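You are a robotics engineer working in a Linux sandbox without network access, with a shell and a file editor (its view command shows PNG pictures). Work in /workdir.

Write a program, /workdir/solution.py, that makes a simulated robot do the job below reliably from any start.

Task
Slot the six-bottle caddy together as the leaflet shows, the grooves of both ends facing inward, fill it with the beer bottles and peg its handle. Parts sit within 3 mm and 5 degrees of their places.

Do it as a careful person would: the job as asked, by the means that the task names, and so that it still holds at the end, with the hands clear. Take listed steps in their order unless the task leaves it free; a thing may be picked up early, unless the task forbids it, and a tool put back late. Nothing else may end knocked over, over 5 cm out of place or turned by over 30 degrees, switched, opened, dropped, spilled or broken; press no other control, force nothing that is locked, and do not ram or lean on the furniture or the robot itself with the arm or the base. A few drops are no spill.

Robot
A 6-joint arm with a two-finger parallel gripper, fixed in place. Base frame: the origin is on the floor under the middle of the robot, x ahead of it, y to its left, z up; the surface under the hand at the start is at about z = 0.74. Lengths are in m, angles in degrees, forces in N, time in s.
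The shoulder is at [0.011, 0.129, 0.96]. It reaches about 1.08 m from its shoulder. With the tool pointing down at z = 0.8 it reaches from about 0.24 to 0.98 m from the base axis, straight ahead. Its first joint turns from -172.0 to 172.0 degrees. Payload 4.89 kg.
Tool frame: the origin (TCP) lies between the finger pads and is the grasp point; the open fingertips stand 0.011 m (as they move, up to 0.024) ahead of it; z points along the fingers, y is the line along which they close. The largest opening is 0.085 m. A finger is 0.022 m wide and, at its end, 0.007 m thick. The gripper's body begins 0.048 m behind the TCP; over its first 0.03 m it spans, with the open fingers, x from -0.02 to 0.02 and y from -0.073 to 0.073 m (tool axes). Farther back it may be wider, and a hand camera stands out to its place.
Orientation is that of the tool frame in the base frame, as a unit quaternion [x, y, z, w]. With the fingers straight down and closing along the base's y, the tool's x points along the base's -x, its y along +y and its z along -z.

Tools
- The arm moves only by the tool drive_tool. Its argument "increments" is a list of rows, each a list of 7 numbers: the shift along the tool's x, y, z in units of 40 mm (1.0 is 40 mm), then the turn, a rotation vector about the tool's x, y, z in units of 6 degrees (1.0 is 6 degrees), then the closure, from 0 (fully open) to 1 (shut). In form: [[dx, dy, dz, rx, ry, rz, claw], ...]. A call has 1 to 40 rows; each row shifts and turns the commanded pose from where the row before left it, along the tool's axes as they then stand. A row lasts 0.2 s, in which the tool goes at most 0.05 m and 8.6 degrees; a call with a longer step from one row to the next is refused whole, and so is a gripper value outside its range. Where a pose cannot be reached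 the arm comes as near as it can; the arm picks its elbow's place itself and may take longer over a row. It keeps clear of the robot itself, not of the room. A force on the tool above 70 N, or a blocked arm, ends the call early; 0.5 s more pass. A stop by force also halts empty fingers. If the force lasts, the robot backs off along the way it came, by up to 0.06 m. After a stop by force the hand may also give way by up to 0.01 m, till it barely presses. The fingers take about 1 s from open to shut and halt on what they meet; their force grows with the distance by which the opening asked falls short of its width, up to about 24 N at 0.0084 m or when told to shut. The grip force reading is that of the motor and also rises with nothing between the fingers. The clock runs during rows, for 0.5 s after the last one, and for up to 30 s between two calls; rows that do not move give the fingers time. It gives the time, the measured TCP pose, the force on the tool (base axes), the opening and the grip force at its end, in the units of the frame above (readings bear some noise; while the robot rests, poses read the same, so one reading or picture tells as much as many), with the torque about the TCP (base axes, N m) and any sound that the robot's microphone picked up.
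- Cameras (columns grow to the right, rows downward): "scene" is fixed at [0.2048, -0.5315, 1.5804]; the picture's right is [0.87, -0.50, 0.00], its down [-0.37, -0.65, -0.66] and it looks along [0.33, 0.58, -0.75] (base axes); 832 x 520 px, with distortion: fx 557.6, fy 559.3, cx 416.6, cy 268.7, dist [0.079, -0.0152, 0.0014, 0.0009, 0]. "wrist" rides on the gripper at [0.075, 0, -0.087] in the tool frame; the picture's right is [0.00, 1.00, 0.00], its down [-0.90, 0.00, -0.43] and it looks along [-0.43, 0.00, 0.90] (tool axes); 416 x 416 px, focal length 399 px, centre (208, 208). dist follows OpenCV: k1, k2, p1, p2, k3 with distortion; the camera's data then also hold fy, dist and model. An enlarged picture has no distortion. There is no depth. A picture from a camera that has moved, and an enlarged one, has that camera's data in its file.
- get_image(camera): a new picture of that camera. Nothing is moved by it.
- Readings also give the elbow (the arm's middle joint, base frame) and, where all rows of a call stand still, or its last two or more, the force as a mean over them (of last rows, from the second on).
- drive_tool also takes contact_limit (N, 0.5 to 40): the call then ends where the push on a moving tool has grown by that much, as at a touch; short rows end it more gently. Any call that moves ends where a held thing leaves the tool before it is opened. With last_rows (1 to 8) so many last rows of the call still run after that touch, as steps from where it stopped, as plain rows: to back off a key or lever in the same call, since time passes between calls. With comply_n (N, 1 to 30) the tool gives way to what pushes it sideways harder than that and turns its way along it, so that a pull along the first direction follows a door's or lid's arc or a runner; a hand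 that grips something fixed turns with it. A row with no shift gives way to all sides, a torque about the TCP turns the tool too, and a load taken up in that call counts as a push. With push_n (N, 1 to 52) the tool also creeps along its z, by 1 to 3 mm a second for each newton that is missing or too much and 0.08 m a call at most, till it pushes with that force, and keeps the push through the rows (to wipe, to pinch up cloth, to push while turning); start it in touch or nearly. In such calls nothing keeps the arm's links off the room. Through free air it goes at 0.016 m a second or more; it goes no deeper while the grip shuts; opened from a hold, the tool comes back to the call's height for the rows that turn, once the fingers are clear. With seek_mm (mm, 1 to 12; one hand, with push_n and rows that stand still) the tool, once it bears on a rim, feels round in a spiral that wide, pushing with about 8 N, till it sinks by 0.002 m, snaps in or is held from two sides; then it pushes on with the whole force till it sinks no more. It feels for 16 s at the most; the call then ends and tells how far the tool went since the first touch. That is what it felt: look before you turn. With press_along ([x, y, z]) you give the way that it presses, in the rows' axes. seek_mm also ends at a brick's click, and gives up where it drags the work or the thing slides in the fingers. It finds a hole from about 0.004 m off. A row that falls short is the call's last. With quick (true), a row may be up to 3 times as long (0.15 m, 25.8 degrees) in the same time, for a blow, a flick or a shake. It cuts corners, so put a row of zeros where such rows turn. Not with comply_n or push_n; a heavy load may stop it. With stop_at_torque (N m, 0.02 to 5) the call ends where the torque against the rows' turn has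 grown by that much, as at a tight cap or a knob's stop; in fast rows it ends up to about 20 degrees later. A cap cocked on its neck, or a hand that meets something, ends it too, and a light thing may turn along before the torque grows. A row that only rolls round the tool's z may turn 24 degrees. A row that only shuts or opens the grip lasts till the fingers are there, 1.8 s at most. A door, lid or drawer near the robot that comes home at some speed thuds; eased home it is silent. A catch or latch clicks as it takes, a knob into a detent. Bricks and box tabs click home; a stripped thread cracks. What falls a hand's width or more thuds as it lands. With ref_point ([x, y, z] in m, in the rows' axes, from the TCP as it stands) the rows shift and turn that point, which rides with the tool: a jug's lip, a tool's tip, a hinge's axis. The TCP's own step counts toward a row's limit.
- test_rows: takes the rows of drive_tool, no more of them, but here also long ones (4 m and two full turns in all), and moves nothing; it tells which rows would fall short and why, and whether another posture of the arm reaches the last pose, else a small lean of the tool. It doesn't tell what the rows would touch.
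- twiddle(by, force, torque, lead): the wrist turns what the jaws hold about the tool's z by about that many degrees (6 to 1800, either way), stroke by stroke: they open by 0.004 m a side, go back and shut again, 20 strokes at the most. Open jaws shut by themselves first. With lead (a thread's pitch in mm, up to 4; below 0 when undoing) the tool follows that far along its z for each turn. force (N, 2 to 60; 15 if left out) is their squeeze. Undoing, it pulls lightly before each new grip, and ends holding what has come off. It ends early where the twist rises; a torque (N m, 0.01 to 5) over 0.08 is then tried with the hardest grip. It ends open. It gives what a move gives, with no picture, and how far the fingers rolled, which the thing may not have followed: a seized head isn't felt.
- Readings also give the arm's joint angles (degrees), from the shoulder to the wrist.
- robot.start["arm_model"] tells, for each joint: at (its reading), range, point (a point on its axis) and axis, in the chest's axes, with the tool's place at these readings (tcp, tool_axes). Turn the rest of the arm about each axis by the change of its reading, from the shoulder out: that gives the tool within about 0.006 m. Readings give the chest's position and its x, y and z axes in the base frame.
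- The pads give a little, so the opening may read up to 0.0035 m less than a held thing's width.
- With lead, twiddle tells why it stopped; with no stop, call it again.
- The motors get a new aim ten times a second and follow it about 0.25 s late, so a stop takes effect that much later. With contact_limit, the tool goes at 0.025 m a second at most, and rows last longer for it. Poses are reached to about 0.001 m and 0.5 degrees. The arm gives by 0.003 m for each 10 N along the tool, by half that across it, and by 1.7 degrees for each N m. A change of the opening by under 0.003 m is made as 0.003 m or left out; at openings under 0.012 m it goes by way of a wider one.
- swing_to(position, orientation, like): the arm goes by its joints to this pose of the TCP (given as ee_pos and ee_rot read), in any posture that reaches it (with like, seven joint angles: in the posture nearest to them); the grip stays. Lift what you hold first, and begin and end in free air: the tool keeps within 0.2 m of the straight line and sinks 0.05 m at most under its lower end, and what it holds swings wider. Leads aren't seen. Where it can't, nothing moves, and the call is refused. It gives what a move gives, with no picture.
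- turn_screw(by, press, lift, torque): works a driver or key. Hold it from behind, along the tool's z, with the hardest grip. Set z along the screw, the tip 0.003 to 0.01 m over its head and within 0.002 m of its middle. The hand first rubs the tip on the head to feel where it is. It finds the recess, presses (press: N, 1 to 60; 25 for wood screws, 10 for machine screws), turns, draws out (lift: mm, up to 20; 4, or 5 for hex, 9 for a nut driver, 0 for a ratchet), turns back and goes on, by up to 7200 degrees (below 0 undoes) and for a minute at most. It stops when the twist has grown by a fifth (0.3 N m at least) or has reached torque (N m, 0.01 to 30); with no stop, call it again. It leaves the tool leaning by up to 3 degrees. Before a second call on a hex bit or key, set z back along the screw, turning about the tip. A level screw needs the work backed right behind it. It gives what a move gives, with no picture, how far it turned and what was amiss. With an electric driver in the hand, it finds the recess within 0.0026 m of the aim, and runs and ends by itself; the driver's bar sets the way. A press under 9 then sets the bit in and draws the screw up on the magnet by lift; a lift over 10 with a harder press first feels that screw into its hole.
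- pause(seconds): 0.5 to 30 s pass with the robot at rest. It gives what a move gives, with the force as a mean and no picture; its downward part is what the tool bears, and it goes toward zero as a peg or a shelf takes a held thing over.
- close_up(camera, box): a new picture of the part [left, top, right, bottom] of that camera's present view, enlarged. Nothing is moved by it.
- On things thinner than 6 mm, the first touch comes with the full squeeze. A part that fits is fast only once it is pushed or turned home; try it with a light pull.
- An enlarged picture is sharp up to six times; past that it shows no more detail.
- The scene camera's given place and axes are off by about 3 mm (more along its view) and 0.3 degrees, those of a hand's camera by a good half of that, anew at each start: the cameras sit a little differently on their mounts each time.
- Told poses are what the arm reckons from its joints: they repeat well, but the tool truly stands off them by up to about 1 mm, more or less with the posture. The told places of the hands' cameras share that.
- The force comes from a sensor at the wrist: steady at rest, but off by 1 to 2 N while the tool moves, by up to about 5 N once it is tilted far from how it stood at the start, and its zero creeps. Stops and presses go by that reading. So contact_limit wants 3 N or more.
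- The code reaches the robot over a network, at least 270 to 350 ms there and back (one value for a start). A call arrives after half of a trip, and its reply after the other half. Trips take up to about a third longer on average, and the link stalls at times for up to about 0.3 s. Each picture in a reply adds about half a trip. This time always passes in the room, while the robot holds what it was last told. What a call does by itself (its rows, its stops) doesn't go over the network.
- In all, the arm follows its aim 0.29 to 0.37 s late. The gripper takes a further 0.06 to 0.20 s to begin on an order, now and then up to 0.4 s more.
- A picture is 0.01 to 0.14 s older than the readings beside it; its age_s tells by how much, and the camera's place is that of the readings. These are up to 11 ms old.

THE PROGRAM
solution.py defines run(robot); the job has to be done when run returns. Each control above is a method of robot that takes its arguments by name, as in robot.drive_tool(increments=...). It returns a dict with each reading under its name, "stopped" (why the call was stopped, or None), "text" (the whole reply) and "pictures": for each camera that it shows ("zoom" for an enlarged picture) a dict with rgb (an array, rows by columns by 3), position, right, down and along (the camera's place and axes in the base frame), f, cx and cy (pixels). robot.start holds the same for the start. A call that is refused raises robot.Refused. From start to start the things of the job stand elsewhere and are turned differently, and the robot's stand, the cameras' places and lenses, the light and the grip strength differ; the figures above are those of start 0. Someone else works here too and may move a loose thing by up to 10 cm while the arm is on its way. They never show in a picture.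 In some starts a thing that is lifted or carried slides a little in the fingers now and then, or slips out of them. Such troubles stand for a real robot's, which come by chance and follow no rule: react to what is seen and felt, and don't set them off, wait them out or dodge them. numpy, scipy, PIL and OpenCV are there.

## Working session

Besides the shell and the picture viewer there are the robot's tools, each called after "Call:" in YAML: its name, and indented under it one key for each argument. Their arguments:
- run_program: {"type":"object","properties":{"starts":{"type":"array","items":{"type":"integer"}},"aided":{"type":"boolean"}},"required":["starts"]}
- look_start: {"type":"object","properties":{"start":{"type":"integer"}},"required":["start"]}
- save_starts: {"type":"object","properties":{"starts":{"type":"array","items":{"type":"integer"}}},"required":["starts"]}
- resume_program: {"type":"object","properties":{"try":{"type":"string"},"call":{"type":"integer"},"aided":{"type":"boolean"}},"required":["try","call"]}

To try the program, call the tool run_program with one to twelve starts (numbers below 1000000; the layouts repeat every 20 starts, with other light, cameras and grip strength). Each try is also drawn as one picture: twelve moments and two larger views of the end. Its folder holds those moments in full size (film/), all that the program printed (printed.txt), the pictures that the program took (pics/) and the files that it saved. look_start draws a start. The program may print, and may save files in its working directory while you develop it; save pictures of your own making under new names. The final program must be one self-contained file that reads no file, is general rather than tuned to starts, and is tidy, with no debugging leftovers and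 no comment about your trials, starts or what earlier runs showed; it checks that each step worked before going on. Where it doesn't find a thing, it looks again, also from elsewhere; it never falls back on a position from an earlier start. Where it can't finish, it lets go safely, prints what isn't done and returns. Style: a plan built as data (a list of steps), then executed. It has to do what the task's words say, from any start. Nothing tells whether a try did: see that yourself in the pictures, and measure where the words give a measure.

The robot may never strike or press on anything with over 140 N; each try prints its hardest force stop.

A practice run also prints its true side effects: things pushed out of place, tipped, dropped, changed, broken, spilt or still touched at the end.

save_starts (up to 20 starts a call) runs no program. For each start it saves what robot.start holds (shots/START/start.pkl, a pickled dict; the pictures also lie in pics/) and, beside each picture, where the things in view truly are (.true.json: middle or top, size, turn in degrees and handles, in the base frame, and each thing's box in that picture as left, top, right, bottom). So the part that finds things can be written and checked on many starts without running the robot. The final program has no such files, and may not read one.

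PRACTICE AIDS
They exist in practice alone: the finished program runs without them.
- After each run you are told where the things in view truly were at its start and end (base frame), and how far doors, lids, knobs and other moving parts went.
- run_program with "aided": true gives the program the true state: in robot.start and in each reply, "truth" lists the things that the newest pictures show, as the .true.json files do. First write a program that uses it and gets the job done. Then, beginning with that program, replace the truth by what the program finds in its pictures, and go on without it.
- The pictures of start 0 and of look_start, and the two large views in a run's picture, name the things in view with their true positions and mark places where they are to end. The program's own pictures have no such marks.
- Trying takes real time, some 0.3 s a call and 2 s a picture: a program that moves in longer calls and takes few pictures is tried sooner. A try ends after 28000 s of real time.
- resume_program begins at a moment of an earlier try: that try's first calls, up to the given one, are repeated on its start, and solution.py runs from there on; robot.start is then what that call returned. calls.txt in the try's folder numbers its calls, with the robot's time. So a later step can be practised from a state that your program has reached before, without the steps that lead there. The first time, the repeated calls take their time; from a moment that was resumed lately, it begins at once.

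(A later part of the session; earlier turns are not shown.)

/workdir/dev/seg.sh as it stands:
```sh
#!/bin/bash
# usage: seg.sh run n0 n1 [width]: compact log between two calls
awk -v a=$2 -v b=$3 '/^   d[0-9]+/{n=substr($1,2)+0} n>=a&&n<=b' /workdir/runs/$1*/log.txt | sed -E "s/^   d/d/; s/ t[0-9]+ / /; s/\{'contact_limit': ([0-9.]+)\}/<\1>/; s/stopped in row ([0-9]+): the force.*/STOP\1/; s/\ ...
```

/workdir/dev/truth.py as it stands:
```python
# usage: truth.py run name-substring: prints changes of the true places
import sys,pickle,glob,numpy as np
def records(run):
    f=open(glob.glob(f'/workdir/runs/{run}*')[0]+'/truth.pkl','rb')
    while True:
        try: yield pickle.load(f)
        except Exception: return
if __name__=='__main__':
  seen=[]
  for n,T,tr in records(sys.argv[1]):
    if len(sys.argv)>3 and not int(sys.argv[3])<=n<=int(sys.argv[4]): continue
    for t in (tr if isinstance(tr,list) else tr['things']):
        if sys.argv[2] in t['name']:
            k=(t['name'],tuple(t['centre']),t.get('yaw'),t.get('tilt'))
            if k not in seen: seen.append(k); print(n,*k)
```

View /workdir/view/p.png

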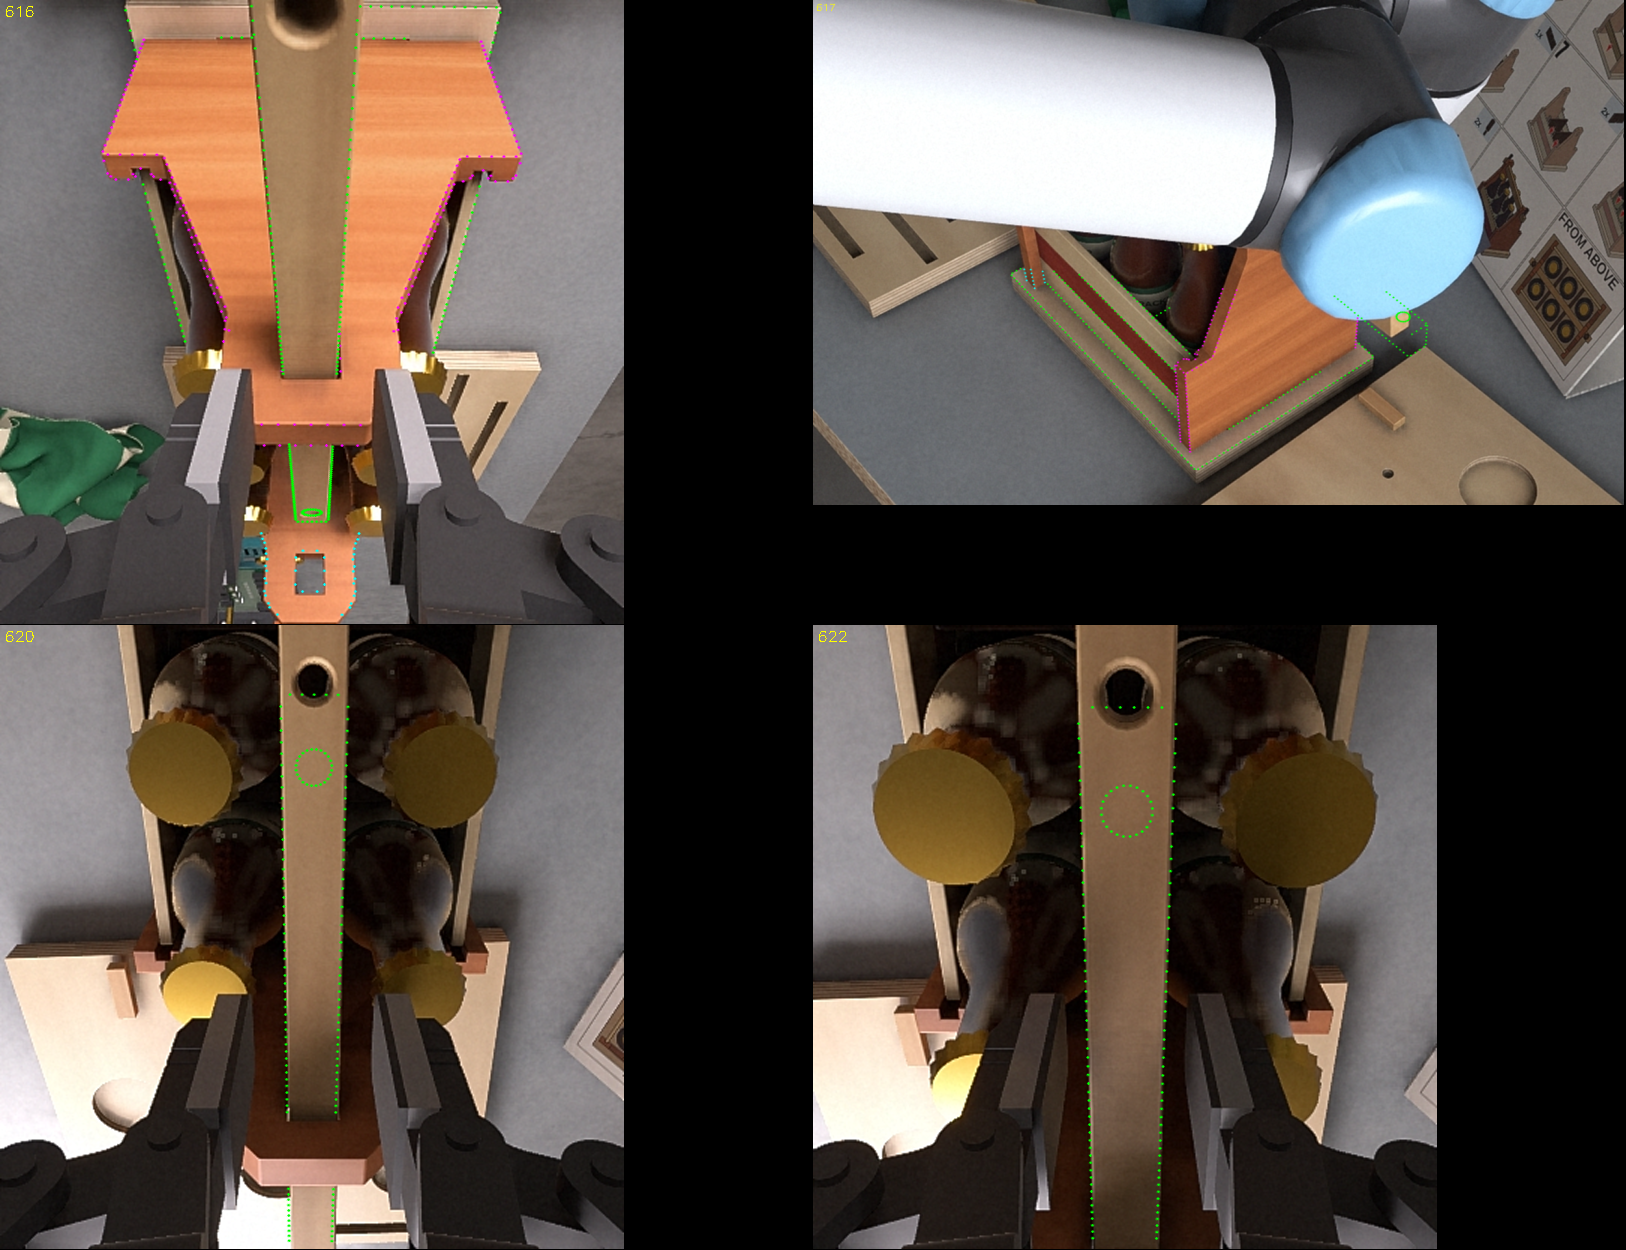

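```bash
cd /workdir; for r in 60 62 63 73 65 71 64 67 42 44 61; do echo == $r; awk '/^STEP 18/{p=1} /^STEP 21/{exit} p' runs/031_start$r/log.txt | grep -E "STEP|holes|TROUBLE|SLID|rehold" | sed -E "s/\[ +/[/g; s/ +\]/]/g; s/ +/ /g; s/array//g; s/\(\[[^,]*,[^,]*,[^,]*,[^,]*,([^,]*),[^,]*\]\)/\1/g; s/(left [0-9.-]{5})[0-9]*/\1/" | cut -c1-120 | head -13; done
```

```text
== 60
STEP 18 handle, first end call 979 real 1656 cpu 100
 rehold 991 show [0. 0.04 -0.01]
 holes [11.3 213.77] left 102.6 [ -2.92,  3.56]
 holes [1.18 202.83] left 91.68 [ -2.92,  3.86]
 holes [0.13 202.08] left 90.57 [ -2.98,  3.81]
STEP 19 handle, second end call 1016 real 1747 cpu 111
 holes [-6.02 205.5] [-95.02 -0.71 0.55 0.03 5.32 0.07] [ -2.61,  0.06]
TROUBLE 1106 Trouble('the handle does not go in')
 holes [-102.96 104.59] left -0.30 [ -0.83,  -0.17]
 holes [-103. 104.09] left -0.67 [ -0.94,  -0.02]
 holes [-103.05 104.05] left -0.67 [ -0.93,  -0.03]
 holes [-102.96 104.07] [0.26 0.03 0.54 -0.11 -0.68 0.22] [ -0.7 ,  -0.14]
STEP 20 peg call 1169 real 2119 cpu 145
== 62
STEP 18 handle, first end call 622 real 1131 cpu 72
 SLID 647 [-1.33 -0.27 -1.65]
TROUBLE 709 Trouble('the handle does not go in')
 SLID 714 show [0.68 0.41 0.83]
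 holes [9.99 212.84] left 102.2 [ 3.14,  -2.6 ]
 holes [1.19 203.77] left 93.20 [ 3.32,  -2.71]
 holes [0.51 202.88] left 92.25 [ 3.4 ,  -2.72]
STEP 19 handle, second end call 734 real 1371 cpu 93
 holes [-2.57 208.5] [-98.68 -0.19 0.2 -0.1 0.11 -0.12] [ 0.3 ,  -2.39]
 holes [-96.48 113.72] left -0.35 [ 1.87,  -3.7 ]
 holes [-102.37 104.67] left -8.03 [ 2.85,  -3.63]
 holes [-102.81 104.08] left -8.39 [ 2.68,  -3.53]
 holes [-105.83 103.14] left -1.24 [ -0.99,  -0.48]
== 63
STEP 18 handle, first end call 865 real 1448 cpu 101
 holes [10.35 213.85] left 102.9 [ -2.74,  3.06]
 holes [1.17 203.56] left 92.62 [ -2.91,  3.58]
 holes [-1.36 202.53] left 91.52 [ -2.74,  2.9 ]
STEP 19 handle, second end call 901 real 1535 cpu 111
 holes [-6.93 204.74] [-94.33 -0.03 -0.33 0.02 5.13 0.29] [ -2.66,  0.08]
 holes [-102.42 111.03] left 0.760 [ -2.69,  -0.07]
 holes [-106. 110.14] left -2.70 [ -3.53,  -0.16]
 holes [-108.73 107.75] left -5.75 [ -3.54,  -0.35]
 holes [-103.66 106.31] left -0.97 [ -1.52,  -0.21]
 holes [-103.03 106.52] [0.17 0.16 -0.01 0.27 -0.26 0.05] [ -1.42,  -0.09]
STEP 20 peg call 943 real 1637 cpu 130
TROUBLE 955 Trouble('no clear way for the hand')
== 73
STEP 18 handle, first end call 686 real 1133 cpu 75
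 holes [6.66 209.18] left 102.2 [ -1.51,  2.21]
 holes [0.62 202.89] left 95.64 [ -1.53,  2.31]
STEP 19 handle, second end call 721 real 1207 cpu 82
 holes [-0.39 207.11] [-100.86 -0.95 0.43 -0.02 0.19 -1.47] [ -1.23,  0.33]
TROUBLE 741 Trouble('the handle caught on its way')
 holes [-94.41 114.35] left 0.409 [ -3.68,  2.39]
 holes [-104.62 103.94] left -9.69 [ -3.67,  2.44]
 holes [-105.59 102.56] left -1.46 [ -0.48,  -0.59]
 holes [-105.66 102.29] [1.27 -0.7 0.01 0.19 -0.69 -0.09] [ -0.39,  -0.65]
STEP 20 peg call 792 real 1377 cpu 99
== 65
STEP 18 handle, first end call 568 real 982 cpu 70
 rehold 580 show [0.01 0.12 -0.06]
 holes [10.97 214.58] left 102.0 [ 3.59,  -3.31]
 holes [-0.15 203.39] left 90.83 [ 3.56,  -3.27]
STEP 19 handle, second end call 599 real 1057 cpu 77
 holes [-7.44 204.41] [-93.36 -1.12 -0.24 -0.05 5.09 0.19] [ 0.15,  -2.77]
 holes [-97.44 115.05] left 0.710 [ 1.3 ,  -3.82]
 holes [-109.62 107.19] left -7.81 [ 0.15,  -4.05]
 holes [-108.5 106.12] left -0.33 [ -1.86,  -1.33]
 holes [-102.55 105.73] [0.25 -0.66 0.13 -0.15 -0.06 0.01] [ 0.08,  -1.21]
STEP 20 peg call 643 real 1155 cpu 88
TROUBLE 647 Missing('the peg is not where it was')
== 71
STEP 18 handle, first end call 739 real 1229 cpu 88
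 holes [12.25 205.5] left 104.4 [ 0.17,  3.42]
 holes [-0.03 203.68] left 92.51 [ -2.88,  3.14]
STEP 19 handle, second end call 771 real 1302 cpu 95
 holes [-3.52 202.91] [-97.78 0.12 -0.55 -0.01 -0.78 0.83] [ -0.89,  0.25]
 holes [-94.4 114.24] left 1.693 [ -3.49,  2.25]
 holes [-110.82 103.28] left -8.61 [ -3.13,  0.08]
 holes [-110.2 102.48] left 0.752 [ -0.15,  -2.52]
 holes [-109.93 102.42] [0.13 -0.32 -0.05 0.15 -0.3 0.21] [ 0.01,  -2.61]
STEP 20 peg call 832 real 1442 cpu 115
TROUBLE 836 Missing('the peg is not where it was')
TROUBLE 884 Missing('the peg slipped out of the fingers')
== 64
STEP 18 handle, first end call 575 real 1000 cpu 66
 holes [10.18 213.53] left 102.8 [ -2.72,  3.07]
 holes [0.54 204.22] left 92.87 [ -2.82,  3.1 ]
STEP 19 handle, second end call 606 real 1076 cpu 71
 holes [-3.18 209.2] [-98.69 -0.52 -0.75 -0.09 -0.24 0.2] [ -2.67,  0.09]
 holes [-92.84 110.54] left 2.403 [ -2.11,  2.56]
 holes [-95.86 110.41] left 0.157 [ -2.61,  1.96]
 holes [-103.98 100.63] left -2.72 [ -0.54,  0.47]
 holes [-103.84 100.48] left -0.46 [ 0.32,  -0.37]
 holes [-103.18 100.78] [0.68 0.59 -0.52 0.17 -0.67 -0.09] [ 0.18,  -0.07]
STEP 20 peg call 645 real 1164 cpu 82
 rehold 656 show [-0.13 0.16 0.31]
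== 67
STEP 18 handle, first end call 562 real 998 cpu 73
 rehold 574 show [-0.01 0.17 -0.04]
 holes [14.01 215.82] left 103.9 [ 3.93,  -3.08]
 holes [1.08 206.11] left 94.42 [ 2.88,  -3.05]
 holes [1.08 204.71] left 93.35 [ 3.28,  -3. ]
 holes [0.65 203.29] left 92.36 [ 3.43,  -2.82]
STEP 19 handle, second end call 601 real 1091 cpu 81
 holes [-3.53 207.79] [-96.98 0.3 -0.7 -0. 0.35 -0.2] [ 0.45,  -2.65]
 holes [-96.12 105.97] left -0.73 [ 2.26,  -1.47]
 holes [-100.9 106.01] left -6.31 [ 2.28,  -3.06]
 holes [-109.63 104.69] left -7.96 [ 0.45,  -3.53]
 holes [-110.09 103.3] left -0.03 [ -2.56,  -0.35]
 holes [-110.01 103.12] [1.12 0.51 -0.61 0.19 0.2 -0.] [ -2.45,  -0.35]
== 42
STEP 18 handle, first end call 592 real 1024 cpu 72
 SLID 604 show [0.75 4.07 3.33]
 holes [13.4 215.7] left 104.3 [ -2.97,  3.64]
 holes [-1. 201.48] left 89.97 [ -2.99,  3.6 ]
STEP 19 handle, second end call 624 real 1104 cpu 78
 holes [-7.38 203.99] [-93.43 0.17 -0.5 0.02 5.58 -0.01] [ -2.63,  0.09]
 holes [-94.69 112.84] left 0.969 [ -3.26,  2.37]
 holes [-103.95 103.27] left -9.10 [ -3.17,  2.22]
 holes [-105.09 101.76] left -0.30 [ 0.12,  -0.92]
 holes [-105.33 101.93] [0.54 -0.79 -0.46 -0.16 -0.09 0.36] [ -0.11,  -0.76]
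STEP 20 peg call 660 real 1183 cpu 89
 rehold 671 show [-0.78 1.05 1.39]
== 44
STEP 18 handle, first end call 542 real 991 cpu 67
 rehold 554 show [0.26 1.5 0.28]
 SLID 557 [1.61 2.79 2.23]
 holes [5.78 209.65] left 102.3 [ -1.44,  1.7 ]
 holes [-5.23 203.81] left 96.41 [ -1.44,  0.01]
STEP 19 handle, second end call 571 real 1058 cpu 72
 holes [-5.24 204.01] [-96.21 -0.17 0.12 -0.04 0.12 0.41] [ -1.82,  0.29]
 holes [-95.77 114.84] left 1.439 [ -3.87,  1.99]
 holes [-103.79 105.07] left -7.64 [ -3.56,  2.11]
 holes [-104.44 104.53] left -1.29 [ -1.11,  -0.37]
 holes [-102.64 104.36] [0.83 0.4 -0.18 0.06 -0.28 -0.11] [ -0.78,  -0.05]
STEP 20 peg call 610 real 1143 cpu 82
== 61
STEP 18 handle, first end call 614 real 1112 cpu 106
 holes [9.41 213.66] left 103.1 [ 2.72,  -2.58]
 holes [0.78 204.94] left 94.05 [ 2.89,  -2.76]
STEP 19 handle, second end call 644 real 1179 cpu 113
 holes [-6.53 205.35] [-94.9 -0.59 -0.36 0.02 5.17 0.16] [ -0.01,  -2.57]
 holes [-101.86 114.6] left 0.985 [ -0.04,  -3.69]
 holes [-108.55 109.07] left -5.64 [ -0.13,  -3.98]
 holes [-103.7 107.97] left -0.67 [ -0.15,  -2.02]
 holes [-104.65 106.9] [1.59 -0.41 0.24 0.18 -0.25 0.19] [ -0.16,  -1.99]
STEP 20 peg call 689 real 1272 cpu 125
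TROUBLE 790 Trouble('the peg does not go in')
```

```bash
cd /workdir; cat dev/leans.py; for a in "71 825 845" "67 640 660" "61 683 700" "63 935 960" "65 640 650" "62 770 800"; do echo == $a; python3 dev/leans.py 031_start$a | head -5; done; ls runs/031_start71 | grep -v "^match\|^state\|^trouble"
```

```text
# usage: leans.py run n0 n1: true offsets of ends, handle and pegs in the floor's frame
import sys; sys.path.insert(0,'/workdir/dev')
from truth import records
import numpy as np
last=None; fl=None
for n,T,tr in records(sys.argv[1]):
    for t in tr:
        if t['name']=='caddy floor': fl=t
    if not int(sys.argv[2])<=n<=int(sys.argv[3]) or fl is None or not any(t['name']=='caddy floor' for t in tr): continue
    a=np.radians(fl['yaw']); R=np.array([[np.cos(a),np.sin(a)],[-np.sin(a),np.cos(a)]])
    o=[(t['name'].split()[-1],*np.round(R@(np.array(t['centre'][:2])-fl['centre'][:2])*1000).astype(int).tolist(),round(t['centre'][2]*1000),t.get('tilt')) for t in tr if t['name'] in ('caddy end','oak handle bar') or 'peg' in t['name'] and t['centre'][2]>.9]
    o=(fl['centre'][:2],sorted(o))
    if o!=last and len(o[1])>1: print(n,*o[0],*o[1]); last=o
== 71 825 845
825 0.759 0.033 ('end', -107, -1, 852, 3) ('end', 102, 1, 852, 0)
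827 0.759 0.033 ('end', -102, -1, 852, 0) ('end', 107, 1, 852, 3)
838 0.759 0.033 ('bar', 1, 0, 936, 0) ('end', -102, -1, 852, 0) ('end', 107, 1, 852, 3)
== 67 640 660
640 0.643 0.181 ('end', -103, 0, 852, 0) ('end', 107, 0, 852, 3)
655 0.643 0.181 ('end', -103, 0, 852, 0) ('end', 107, 0, 852, 3) ('peg', -116, -1, 1001, 1)
658 0.643 0.181 ('end', -103, 0, 852, 0) ('end', 107, 0, 852, 3) ('peg', -117, 0, 982, 3)
== 61 683 700
684 0.766 0.197 ('end', -105, 0, 852, 2) ('end', 103, -1, 852, 0)
700 0.766 0.197 ('end', -105, 0, 852, 2) ('end', 103, -1, 852, 0) ('peg', -116, 0, 1002, 1)
== 63 935 960
935 0.654 0.07 ('end', -109, 0, 852, 4) ('end', 102, 0, 852, 0)
936 0.654 0.07 ('end', -108, 0, 852, 4) ('end', 102, 0, 852, 0)
938 0.654 0.07 ('end', -105, 0, 852, 2) ('end', 103, 0, 852, 0)
939 0.654 0.07 ('end', -105, 0, 852, 2) ('end', 102, 0, 852, 0)
942 0.654 0.07 ('end', -105, 0, 852, 1) ('end', 102, 0, 852, 0)
== 65 640 650
642 0.759 0.101 ('end', -103, 1, 852, 0) ('end', 104, -1, 852, 1)
== 62 770 800
771 0.707 0.075 ('end', -97, -1, 852, 3) ('end', 109, 0, 852, 4)
774 0.707 0.075 ('end', -102, 0, 852, 0) ('end', 104, 0, 852, 1)
calls.txt
film
film.png
fits.pkl
log.txt
order.txt
pics
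printed.txt
solution.py
truth.pkl
```

```bash
cd /workdir; for a in 71 67 61 63 65 62 60 64 73 42 44; do echo == $a $(python3 dev/leans.py 031_start$a 500 3000 | tail -1); done; dev/seg.sh 031_start71 810 835 150 | grep -v "^ fit"
```

```text
== 71 997 0.759 0.033 ('bar', 0, 0, 936, 0) ('end', -102, -1, 852, 0) ('end', 102, 1, 852, 0) ('peg', -118, -1, 952, 0) ('peg', 116, 2, 952, 0)
== 67 696 0.643 0.181 ('end', -103, 0, 852, 0) ('end', 102, 0, 852, 0) ('peg', -116, 0, 952, 0) ('peg', 116, 0, 952, 0)
== 61 863 0.765 0.197 ('end', -103, 0, 852, 0) ('end', 102, -1, 852, 0) ('peg', -119, 0, 952, 0) ('peg', 115, -1, 952, 0)
== 63 991 0.654 0.07 ('end', -105, 0, 852, 1) ('end', 102, 0, 852, 0)
== 65 717 0.759 0.101 ('end', -103, 0, 852, 0) ('end', 102, -1, 852, 0) ('peg', -117, -1, 952, 0) ('peg', 116, 0, 952, 0)
== 62 774 0.707 0.075 ('end', -102, 0, 852, 0) ('end', 104, 0, 852, 1)
== 60 1254 0.631 0.085 ('end', -103, -1, 852, 0) ('end', 102, 0, 852, 0) ('peg', -118, -2, 952, 0) ('peg', 116, 0, 952, 0)
== 64 742 0.749 0.14 ('end', -102, 0, 852, 0) ('end', 103, 0, 852, 0) ('peg', -116, 2, 952, 0) ('peg', 118, 0, 952, 0)
== 73 883 0.592 0.142 ('end', -102, 2, 852, 0) ('end', 102, 0, 852, 0) ('peg', -115, 1, 952, 0) ('peg', 117, 0, 952, 0)
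== 42 712 0.706 0.08 ('end', -103, 0, 852, 0) ('end', 102, 0, 852, 0) ('peg', -117, 0, 952, 0) ('peg', 116, 0, 952, 0)
== 44 634 0.748 0.14 ('end', -102, 1, 852, 0) ('end', 103, 0, 852, 0) ('peg', -116, 2, 952, 0)
d811 r5 [760.9 57.8 953.3] F [-0.1 0.3 -1.] M [0.03 0.03 -0.06] w14.8 
d812 r4 [760.2 57.3 954.2] F [0.1 0. -1.1] M [0.08 0.01 -0.05] w14.8 
d813 r4 [761.3 57.8 954.7] F [-0.6 0.3 -0.3] M [-0.02 0.07 -0.11] w14.8 
 align 814 [0.35 -0.29 0.32]
d815 r2 [761.8 65. 954.5] F [-0.1 0. -0.3] M [0.02 0.01 -0.05] w14.8 
d816 r2 [762.6 71.4 954.3] F [-0.8 0. -0.2] M [-0.02 0.06 -0.12] w14.8 
d817 r2 [762.7 77.1 953.9] F [0.6 0. -0.7] M [-0.01 -0.12 -0.08] w14.8 
 feel [] level 34.0 left 19.4 miss [-19.36 0.03 -0.38] felt [-0. -0.03 1.06 0.06 0. 0.]
d818 r2 [763.2 85.3 954.4] F [0.3 -0.3 -0.9] M [-0.02 -0.13 -0.07] w14.8 <4.0> 
 advance 12.0 -> 11.1
d819 r1 [763.3 85. 954.] F [-0.6 -0.1 2.4] M [0.01 0.02 -0.06] w14.8 
d820 r5 [764.9 95.3 954.] F [-0.6 -1.2 3.6] M [-0.23 0.08 -0.07] w14.8 <4.0> 
 advance 0.0 -> 1.1
 holes [-94.4 114.24] left 1.693484025285528 [array([0.56, 0.3 , -0.13, -0.06, -3.49, 0.07]), array([-0.77, -0.29, -0.13, -0.01, 2.25, 0.06])]
d823 r4 [765.5 105.7 954.1] F [-0.2 -0.7 4.] M [-0.31 0.01 -0.11] w14.8 <4> 
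 holes [-110.82 103.28] left -8.613561577498814 [array([0.09, 0.08, -0. , -0.11, -3.13, 0.07]), array([-0.14, 0.23, 0.01, -0. , 0.08, 0.02])]
d826 r3 [764.8 97.3 953.9] F [-1.2 1.4 2.9] M [-0.03 0.2 -0.05] w14.8 
 holes [-110.2 102.48] left 0.7527755385169144 [array([1.03, 0.26, 0.16, -0.04, -0.15, -0.03]), array([-0.83, 0.13, 0.22, 0.01, -2.52, -0.03])]
d829 r1 [764.7 97. 951.8] F [0.1 0.4 -0.2] M [-0.02 -0. -0.02] w25.8 
d830 r6 [764.6 97.1 996.7] F [0.4 0.6 -1.] M [-0. -0.03 -0.03] w26.2 
 holes [-109.93 102.42] [0.13 -0.32 -0.05 0.15 -0.3 0.21] [array([-0.32, 0.21, -0.23, -0.06, 0.01, -0.01]), array([0.66, -0.35, -0.27, 0. , -2.61, 0.0
STEP 20 peg call 832 real 1442 cpu 115
 choose [772.58 -181.25 787.31] grip [0] roll 5
d833 r28 [772.5 -180.6 844.] F [0. 0.4 0.] M [-0.01 0. -0.04] w25.8 
TROUBLE 836 Missing('the peg is not where it was')
```

```bash
cd /workdir; python3 dev/leans.py 031_start67 630 700; dev/seg.sh 031_start67 655 675 150 | grep -v "^ fit"; python3 dev/leans.py 031_start71 838 1000 | head; python3 dev/leans.py 031_start61 700 800 | head -12
```

```text
630 0.643 0.181 ('end', -104, 0, 852, 1) ('end', 99, 0, 852, 2)
633 0.643 0.181 ('end', -107, 0, 852, 3) ('end', 99, 0, 852, 2)
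636 0.643 0.181 ('end', -108, 0, 852, 3) ('end', 102, 0, 852, 0)
639 0.643 0.181 ('end', -103, 0, 852, 0) ('end', 107, 0, 852, 3)
655 0.643 0.181 ('end', -103, 0, 852, 0) ('end', 107, 0, 852, 3) ('peg', -116, -1, 1001, 1)
658 0.643 0.181 ('end', -103, 0, 852, 0) ('end', 107, 0, 852, 3) ('peg', -117, 0, 982, 3)
669 0.643 0.181 ('end', -103, 0, 852, 0) ('end', 102, 0, 852, 0) ('peg', -116, 0, 952, 0)
681 0.643 0.181 ('end', -103, 0, 852, 0) ('end', 102, 0, 852, 0) ('peg', -116, 0, 952, 0) ('peg', 115, -1, 1015, 0)
682 0.643 0.181 ('end', -103, 0, 852, 0) ('end', 102, 0, 852, 0) ('peg', -116, 0, 952, 0) ('peg', 115, 0, 1015, 0)
684 0.643 0.181 ('end', -103, 0, 852, 0) ('end', 102, 0, 852, 0) ('peg', -116, 0, 952, 0) ('peg', 117, 0, 983, 2)
689 0.643 0.181 ('end', -103, 0, 852, 0) ('end', 102, 0, 852, 0) ('peg', -116, 0, 952, 0) ('peg', 117, 0, 972, 2)
696 0.643 0.181 ('end', -103, 0, 852, 0) ('end', 102, 0, 852, 0) ('peg', -116, 0, 952, 0) ('peg', 116, 0, 952, 0)
d657 r16 [659.7 298.5 1017.6] F [1.5 -0.1 -0.2] M [-0.01 -0.02 0.02] w13.0 
d660 r5 [659.4 298.2 1009.4] F [1. -0.9 0.3] M [-0.02 -0. 0.02] w13.0 
d661 r4 [659.9 298.8 1008.9] F [1.1 -0.5 0.4] M [-0. -0.01 0.] w13.0 
d662 r4 [659.2 298.4 1008.7] F [0.9 -0.2 0.1] M [-0.01 -0.02 0.] w13.0 
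d663 r4 [659.5 298.2 1008.9] F [0.9 0.1 0.7] M [0. -0.02 0.] w13.0 
 align 663 [-0.05 -0.29 -0.23]
d664 r2 [659.5 298. 1001.4] F [0.2 0.3 0.2] M [0. -0.02 0.01] w13.0 
d665 r2 [659.7 298.1 995.3] F [1.2 -0.5 0.2] M [-0.01 -0. 0.] w13.0 
 feel [] level 15.5 left 6.7 miss [0.32 -0.22 6.67] felt [0. 0. 0. 0. 0. 0.]
d666 r8 [660. 298.2 987.7] F [1.4 -0.2 1.5] M [-0.05 -0.08 0.] w13.0 <12> STOP8
 advance 0.0 -> -0.9
d667 r1 [659.9 298. 986.6] F [1.3 0.3 0.2] M [-0.02 -0.03 0.01] w27.7 
d668 r6 [657.6 299.2 1032.] F [0.5 0.3 -0.5] M [-0.03 0. -0.02] w27.7 
 placed [0.86 0.33 -0.3 -0.02 0. -0.06] floor [643.06 181.71 758.65 -0. -0.01 81.21]
STEP 21 peg call 670 real 1241 cpu 101
 choose [562.91 -42.97 788.97] grip [0] roll 10
d671 r24 [564. -42.8 846.4] F [1.8 0.4 0.7] M [-0. -0.04 0.01] w27.7 
d675 r9 [562.8 -43.8 801.1] F [1.1 0.2 0.4] M [-0. -0.03 0.01] w27.7 <6> 
838 0.759 0.033 ('bar', 1, 0, 936, 0) ('end', -102, -1, 852, 0) ('end', 107, 1, 852, 3)
862 0.759 0.033 ('end', -102, -1, 852, 0) ('end', 107, 1, 852, 3)
866 0.759 0.033 ('bar', 1, 0, 936, 0) ('end', -102, -1, 852, 0) ('end', 107, 1, 852, 3)
883 0.759 0.033 ('end', -102, -1, 852, 0) ('end', 107, 1, 852, 3)
891 0.759 0.033 ('bar', 1, 0, 936, 0) ('end', -102, -1, 852, 0) ('end', 107, 1, 852, 3)
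901 0.759 0.033 ('end', -102, -1, 852, 0) ('end', 107, 1, 852, 3)
914 0.759 0.033 ('end', -102, -1, 852, 0) ('end', 107, 1, 852, 3) ('peg', -114, -3, 1005, 0)
917 0.759 0.033 ('end', -102, -1, 852, 0) ('end', 107, 1, 852, 3) ('peg', -115, -2, 982, 0)
927 0.759 0.033 ('end', -102, -1, 852, 0) ('end', 102, 1, 852, 0) ('peg', -116, -2, 952, 0)
934 0.759 0.033 ('bar', 1, 0, 936, 0) ('end', -102, -1, 852, 0) ('end', 102, 1, 852, 0) ('peg', -116, -2, 952, 0)
700 0.766 0.197 ('end', -105, 0, 852, 2) ('end', 103, -1, 852, 0) ('peg', -116, 0, 1002, 1)
703 0.766 0.197 ('end', -105, 0, 852, 2) ('end', 103, -1, 852, 0) ('peg', -119, 0, 982, 1)
713 0.766 0.197 ('end', -105, 0, 852, 2) ('end', 103, -1, 852, 0) ('peg', -118, 1, 970, 0)
732 0.766 0.197 ('end', -104, 0, 852, 2) ('end', 103, -1, 852, 0) ('peg', -118, -2, 970, 0)
735 0.766 0.197 ('end', -104, 0, 852, 2) ('end', 103, -1, 852, 0) ('peg', -119, 0, 974, 0)
742 0.766 0.197 ('end', -105, 0, 852, 2) ('end', 103, -1, 852, 0) ('peg', -120, 0, 971, 0)
752 0.766 0.197 ('end', -105, 0, 852, 2) ('end', 103, -1, 852, 0) ('peg', -119, 0, 971, 0)
761 0.766 0.197 ('end', -105, 0, 852, 2) ('end', 103, -1, 852, 0) ('peg', -119, -1, 971, 0)
764 0.766 0.197 ('end', -105, 0, 852, 2) ('end', 103, -1, 852, 0) ('peg', -118, -1, 974, 0)
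769 0.765 0.197 ('end', -105, 0, 852, 2) ('end', 102, -1, 852, 0) ('peg', -119, 0, 967, 0)
772 0.765 0.197 ('end', -106, 1, 852, 2) ('end', 102, -1, 852, 0) ('peg', -119, 2, 971, 0)
784 0.765 0.197 ('end', -106, 1, 852, 2) ('end', 102, -1, 852, 0) ('peg', -119, 1, 972, 0)
```

```bash
cd /workdir; dev/seg.sh 031_start62 622 800 170 | grep -E "feel|TROUBLE|SLID|holes|advance|STEP" | cut -c1-140; dev/seg.sh 031_start63 943 957 170
```

```text
 feel [0] level 238.6 left 230.7 miss [-230.69 -0.1 -1.] felt [0. 0. 0. 0. 0. 0.]
 SLID 647 [-1.33 -0.27 -1.65]
 feel [0] level 238.6 left 226.4 miss [-226.35 -0.35 -0.82] felt [-0. 0.3 -0.31 0.13 0. 0.]
 feel [0] level 238.6 left 230.5 miss [-230.46 -0.27 -0.04] felt [0. -0.73 -0.49 -0.2 0. 0.]
 feel [0] level 238.6 left 230.1 miss [-230.14 -0.39 0.06] felt [-0. -0.03 1.06 0.06 0. 0.]
 feel [0] level 238.6 left 226.6 miss [-226.56 -0.28 -0.13] felt [0. -0.21 -1.24 -0.01 0. 0.]
 feel [0] level 238.6 left 230.0 miss [-229.95 -0.89 0.16] felt [-0. -0.8 0.72 -0.05 0. 0.]
 feel [0] level 238.6 left 230.1 miss [-230.11 -0.06 -0.79] felt [0. 1.22 0.43 -0.03 0. 0.]
 feel [0] level 238.6 left 226.7 miss [-226.68 -0.18 -0.12] felt [-0. 1.09 -0.79 -0.14 0. 0.]
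 feel [0] level 238.6 left 227.0 miss [-227. 0.4 -0.45] felt [-0. 0.3 0.48 0.03 0. 0.]
TROUBLE 709 Trouble('the handle does not go in')
 SLID 714 show [0.68 0.41 0.83]
 feel [] level 238.6 left 224.1 miss [-224.06 -0.95 0.63] felt [0. 0. 0. 0. 0. 0.]
 advance 102.3 -> 103.4
 holes [9.99 212.84] left 102.25793392048068 [array([0.28, 0.06, 0.22, -0.05, 3.14, 0.1]), array([-0.22, 0.02, 0.23, 0.05, -2.6 , 0.01])]
 holes [1.19 203.77] left 93.20664454416517 [array([-0.02, 0.04, 0.12, -0.05, 3.32, 0.08]), array([0.14, -0.04, 0.11, 0.03, -2.71, 0.01])]
 holes [0.51 202.88] left 92.25668520454366 [array([0. , 0.02, 0.1 , -0.05, 3.4 , 0.07]), array([0.12, -0.03, 0.09, 0.03, -2.72, 0.])]
STEP 19 handle, second end call 734 real 1371 cpu 93
 holes [-2.57 208.5] [-98.68 -0.19 0.2 -0.1 0.11 -0.12] [array([0.11, 0.39, -0.12, -0.03, 0.3 , -0.11]), array([-0.07, -0.15, -0.15, 0.04, -
 advance 39.0 -> 39.6
 feel [0] level 34.0 left 19.4 miss [-19.45 -0.21 0.07] felt [0. 0. 0. 0. 0. 0.]
 feel [] level 34.0 left 18.2 miss [-18.24 0.14 0.22] felt [-0. -0.49 0.34 -0. 0. 0.]
 advance 12.0 -> 13.0
 advance 0.0 -> 0.6
 holes [-96.48 113.72] left -0.35844794506178346 [array([0.37, -0.09, 0.14, -0. , 1.87, -0.03]), array([-0.31, -0.01, 0.12, 0.08, -3.7 , 0.0
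 holes [-102.37 104.67] left -8.033284386835021 [array([-0.88, 0.33, -0.23, -0.01, 2.85, -0.05]), array([0.85, -0.14, -0.27, 0.04, -3.63, -0
 holes [-102.81 104.08] left -8.391129368603913 [array([-0.45, -0.08, -0.04, -0.01, 2.68, 0.01]), array([0.77, -0.06, -0.09, 0.06, -3.53, -0
 holes [-105.83 103.14] left -1.248193557937185 [array([0.8 , 0.18, 0.03, -0.01, -0.99, -0.03]), array([-0.59, -0.04, 0.03, -0.01, -0.48, -0
 holes [-107.37 102.94] [0.93 0.66 -0.42 -0.21 0.08 -0.07] [array([-0.17, -0.01, -0.2 , -0.01, -1.28, 0.07]), array([0.4 , -0.11, -0.22, 0.0
STEP 20 peg call 779 real 1480 cpu 108
TROUBLE 779 Awkward('no way to bring the peg to its place')
TROUBLE 782 Awkward('no way to bring the peg to its place')
TROUBLE 785 Awkward('no way to bring the peg to its place')
TROUBLE 788 Awkward('no way to bring the peg to its place')
TROUBLE 791 Awkward('no way to bring the peg to its place')
TROUBLE 794 Awkward('no way to bring the peg to its place')
d944 r38 [673.5 -137.6 845.8] F [0.3 0.5 1.2] M [-0.01 -0. -0.03] w26.1 
 fit [945, 946] [-0.53 1.14 0.35 0.01 -0.01 -0.01] sup [0.97 0.57] [91 348] 0.1s
 fit [945, 946] [-0.54 1.14 0.35 0.01 -0.01 -0.01] sup [0.97 0.57] [91 348] 0.2s
 fit [947] [0.57 -1.18 0.01 0. 0. -0.] sup [0.95] [56] 0.0s
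d948 r9 [672.2 -136.8 801.7] F [0.2 0.4 1.4] M [0.01 0. -0.03] w26.1 <6> 
 fit [949] [-0.14 -0.12 -0.08 0. 0. 0.] sup [0.85] [62] 0.0s
d950 r1 [672.2 -136.8 801.8] F [0.4 0.2 1.5] M [-0.02 -0.01 -0.03] w12.9 
d951 r7 [671.7 -136.5 827.5] F [0.3 0.7 1.1] M [-0.01 -0. -0.05] w12.9 
d953 r27 [766.5 101.7 1038.3] F [0.2 0.2 1.] M [-0. 0.01 -0.04] w12.9 
 fit [954, 955] [-0.11 0.42 0.47 0.01 0.03 -0.] [0.05 0.03 -0. -0.01 0.06 -0.01] [-0.09 0.04 -0. -0. -0.15 0.05] [-0.15 0.03 0.02 -0.05 -0.04 -0.] sup [0.83 0.92 0.83 0.9
TROUBLE 955 Trouble('no clear way for the hand')
```

```bash
cd /workdir; dev/seg.sh 031_start60 1016 1150 170 | grep -E "feel|TROUBLE|SLID|holes|advance|STEP|r2 " | cut -c1-120 | head -42; dev/seg.sh 031_start73 721 760 130 | grep -v "^ fit" | head -24; python3 dev/show.py 031_start60 1023 1036 1037 1108
```

```text
STEP 19 handle, second end call 1016 real 1747 cpu 111
 holes [-6.02 205.5] [-95.02 -0.71 0.55 0.03 5.32 0.07] [array([0.03, -0.32, -0.07, 0.03, -2.61, 0.04]), array([0.09, -0
 advance 39.0 -> 38.4
d1037 r2 [660.6 100.9 953.1] F [-1.2 -0.7 -1.] M [-0.07 0.01 0.04] w14.8 
d1038 r2 [666.7 103.6 952.6] F [-2.2 -0.1 -0.5] M [-0.11 0.27 0.02] w14.8 
d1039 r2 [670.8 105.8 952.7] F [-3.6 -2.4 -1.3] M [-0.38 0.45 -0.02] w14.8 
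 feel [0] level 34.0 left 20.1 miss [-20.13 -0.26 -0.09] felt [0. 0. 0. 0. 0. 0.]
d1045 r2 [661.5 100.5 952.6] F [-1.7 0.6 -0.9] M [-0.03 0.17 -0.08] w14.8 
d1046 r2 [666.6 103.2 952.8] F [-1.2 -0.4 -1.] M [-0.1 0.13 -0.02] w14.8 
d1047 r2 [671.1 105.3 952.8] F [-4. -1.8 -1.] M [-0.33 0.48 -0.03] w14.8 
 feel [0] level 34.0 left 19.9 miss [-19.94 -0.78 -0.13] felt [0. -0.23 0.31 0.05 0. 0.]
d1052 r2 [660.4 100.4 952.2] F [-1.1 0.2 -0.5] M [-0.17 0.21 0.03] w14.8 
d1053 r2 [666.3 103.2 952.3] F [-1.1 -0.5 0.3] M [-0.2 0.17 0.04] w14.8 
d1054 r2 [671.6 105.9 951.9] F [-3.7 -1.1 0.7] M [-0.46 0.8 -0.05] w14.8 
 feel [0] level 34.0 left 19.3 miss [-19.34 0.15 -0.36] felt [0. -0.2 -0.96 0.08 0. 0.]
d1059 r2 [661.5 101.1 953.7] F [-0.5 -0.5 -1.2] M [-0.02 -0.07 0.01] w14.8 
d1060 r2 [666.6 103.3 953.5] F [-0.9 0.8 -1.8] M [-0.04 0.15 0.01] w14.8 
d1061 r2 [671.7 106. 953.5] F [-4. -2.8 -1.1] M [-0.42 0.48 0.02] w14.8 
 feel [0] level 34.0 left 19.9 miss [-19.91 -0.78 -0.47] felt [-0. 0.17 0.88 -0.03 0. 0.]
d1067 r2 [662. 100.6 952.1] F [-0.6 -0.1 -1.6] M [-0.06 0.01 0.01] w14.8 
d1068 r2 [667.2 102.8 952.] F [-2.1 -0.5 -1.7] M [-0.2 0.15 -0.03] w14.8 
d1069 r2 [672.1 105.6 952.3] F [-4.4 -2.5 -0.2] M [-0.37 0.54 -0.03] w14.8 
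 feel [0] level 34.0 left 20.1 miss [-20.05 -0.18 0.16] felt [0. -0.87 -0.97 -0.04 0. 0.]
d1074 r2 [661.4 102.1 953.] F [-1. -0.1 -1.4] M [-0.05 -0.01 0.02] w14.8 
d1075 r2 [666.1 104.7 953.4] F [-1.9 -0.8 -2.4] M [-0.14 0.11 0.07] w14.8 
d1076 r2 [671.6 107.4 953.3] F [-4.8 -2.6 -0.9] M [-0.49 0.51 0.03] w14.8 
 feel [0] level 34.0 left 19.7 miss [-19.69 -0.3 -0.46] felt [-0. 1.04 0.53 -0.02 0. 0.]
d1081 r2 [662.9 100.9 952.8] F [-0.9 0.4 -0.9] M [-0. -0.02 -0.02] w14.8 
d1082 r2 [667.5 102.8 953.4] F [-3.1 0.3 -2.3] M [-0.03 0.26 -0.07] w14.8 
d1083 r2 [672.6 105.4 953.6] F [-5.2 -2.3 -1.1] M [-0.31 0.56 -0.08] w14.8 
 feel [0] level 34.0 left 19.9 miss [-19.86 -0.46 0.06] felt [0. -1.18 0.39 0.21 0. 0.]
d1092 r2 [662.4 100.2 954.8] F [-0.1 0.3 -3.2] M [0.07 -0.19 0.01] w14.8 
d1093 r2 [666.9 102.7 955.6] F [-1.8 -0.5 -3.3] M [0.04 -0.14 0.01] w14.8 
d1094 r2 [672.4 105.7 955.5] F [-5.3 -1.1 -2.6] M [-0.11 0.32 0.03] w14.8 
 feel [0] level 34.0 left 19.8 miss [-19.84 0.1 -0.01] felt [-0. -0.47 1.8 0.09 0. 0.]
d1103 r2 [661.8 102.4 952.3] F [-0.1 -0.9 -0.6] M [-0.2 0.14 0.05] w14.8 
d1104 r2 [666.5 104.1 952.6] F [-1.3 -0.4 -1.7] M [-0.11 0.05 0.] w14.8 
d1105 r2 [672. 107.1 952.3] F [-3.9 -2.5 -0.1] M [-0.41 0.5 -0.02] w14.8 
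 feel [0] level 34.0 left 19.4 miss [-19.39 -0.12 -0.09] felt [-0. 1.48 -0.89 0.37 0. 0.]
TROUBLE 1106 Trouble('the handle does not go in')
 advance 39.0 -> 38.9
d1119 r2 [661.6 100.6 952.5] F [-0.7 -1. 1.7] M [-0.23 0.32 0.] w14.8 
d721 r6 [457.9 153.1 997.6] F [1. 0.8 -0.2] M [-0.02 -0. -0.01] w26.0 
STEP 19 handle, second end call 721 real 1207 cpu 82
 holes [-0.39 207.11] [-100.86 -0.95 0.43 -0.02 0.19 -1.47] [array([-0.17, 0.16, -0.04, 0.01, -1.23, -0.11]), array([0. , -0.17, -
d726 r10 [538.7 145.2 996.1] F [0.7 0.7 0.] M [-0.04 -0.04 0.01] w26.0 
d728 r9 [549.8 144.3 953.7] F [1.1 0.9 0.6] M [-0.02 -0.03 0.03] w26.0 <6> 
d730 r1 [549.7 144.3 953.8] F [1.1 0.8 0.6] M [-0.05 -0.02 0.01] w15.2 
d733 r5 [550.1 146.1 954.] F [0.6 0.9 1.5] M [-0.11 0.04 0.01] w14.8 
 align 734 [0.26 -0.14 0.36]
d735 r16 [611.1 141.9 953.9] F [0.3 0.7 1.3] M [-0.1 0.11 0.04] w14.8 <4.0> 
 advance 39.0 -> 39.4
 align 737 [-0.32 -0.09 -0.1]
d738 r2 [618.7 141.1 953.6] F [0. 0.2 1.7] M [-0.12 0.19 0.08] w14.8 
d739 r2 [626. 140.1 954.] F [0.2 1. 2.2] M [-0.05 0.25 -0.] w14.8 
d740 r2 [630.3 140.1 954.] F [-1.2 1.4 2.4] M [-0.12 0.11 -0.05] w14.8 
 feel [] level 34.0 left 19.9 miss [-19.93 -0.37 0.19] felt [0. 0. 0. 0. 0. 0.]
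d741 r2 [631. 139.8 954.1] F [-1.7 1.3 1.] M [-0.08 0.38 -0.04] w14.8 <4.0> STOP2
TROUBLE 741 Trouble('the handle caught on its way')
d744 r28 [550.5 146.2 954.2] F [1.5 0.9 0.6] M [-0.13 -0.08 0.03] w14.8 
d747 r4 [550.9 146.6 954.1] F [0.9 -0.4 1.5] M [-0.28 0.03 0.04] w14.8 
 align 747 [0.66 0.07 0.44]
d748 r16 [611.8 142.2 953.9] F [0.5 0.2 0.2] M [-0.17 0.11 0.08] w14.8 <4.0> 
 advance 39.0 -> 38.5
 align 750 [0.46 0.26 0.12]
d751 r2 [619.2 141.5 953.9] F [0.4 0.2 0.7] M [-0.18 0.09 0.08] w14.8 Traceback (most recent call last):
  File "/workdir/dev/show.py", line 12, in <module>
    im=cv2.imread(files[n]); im=cv2.resize(im,None,fx=k,fy=k,interpolation=cv2.INTER_CUBIC)
                  ~~~~~^^^
KeyError: 1023
```

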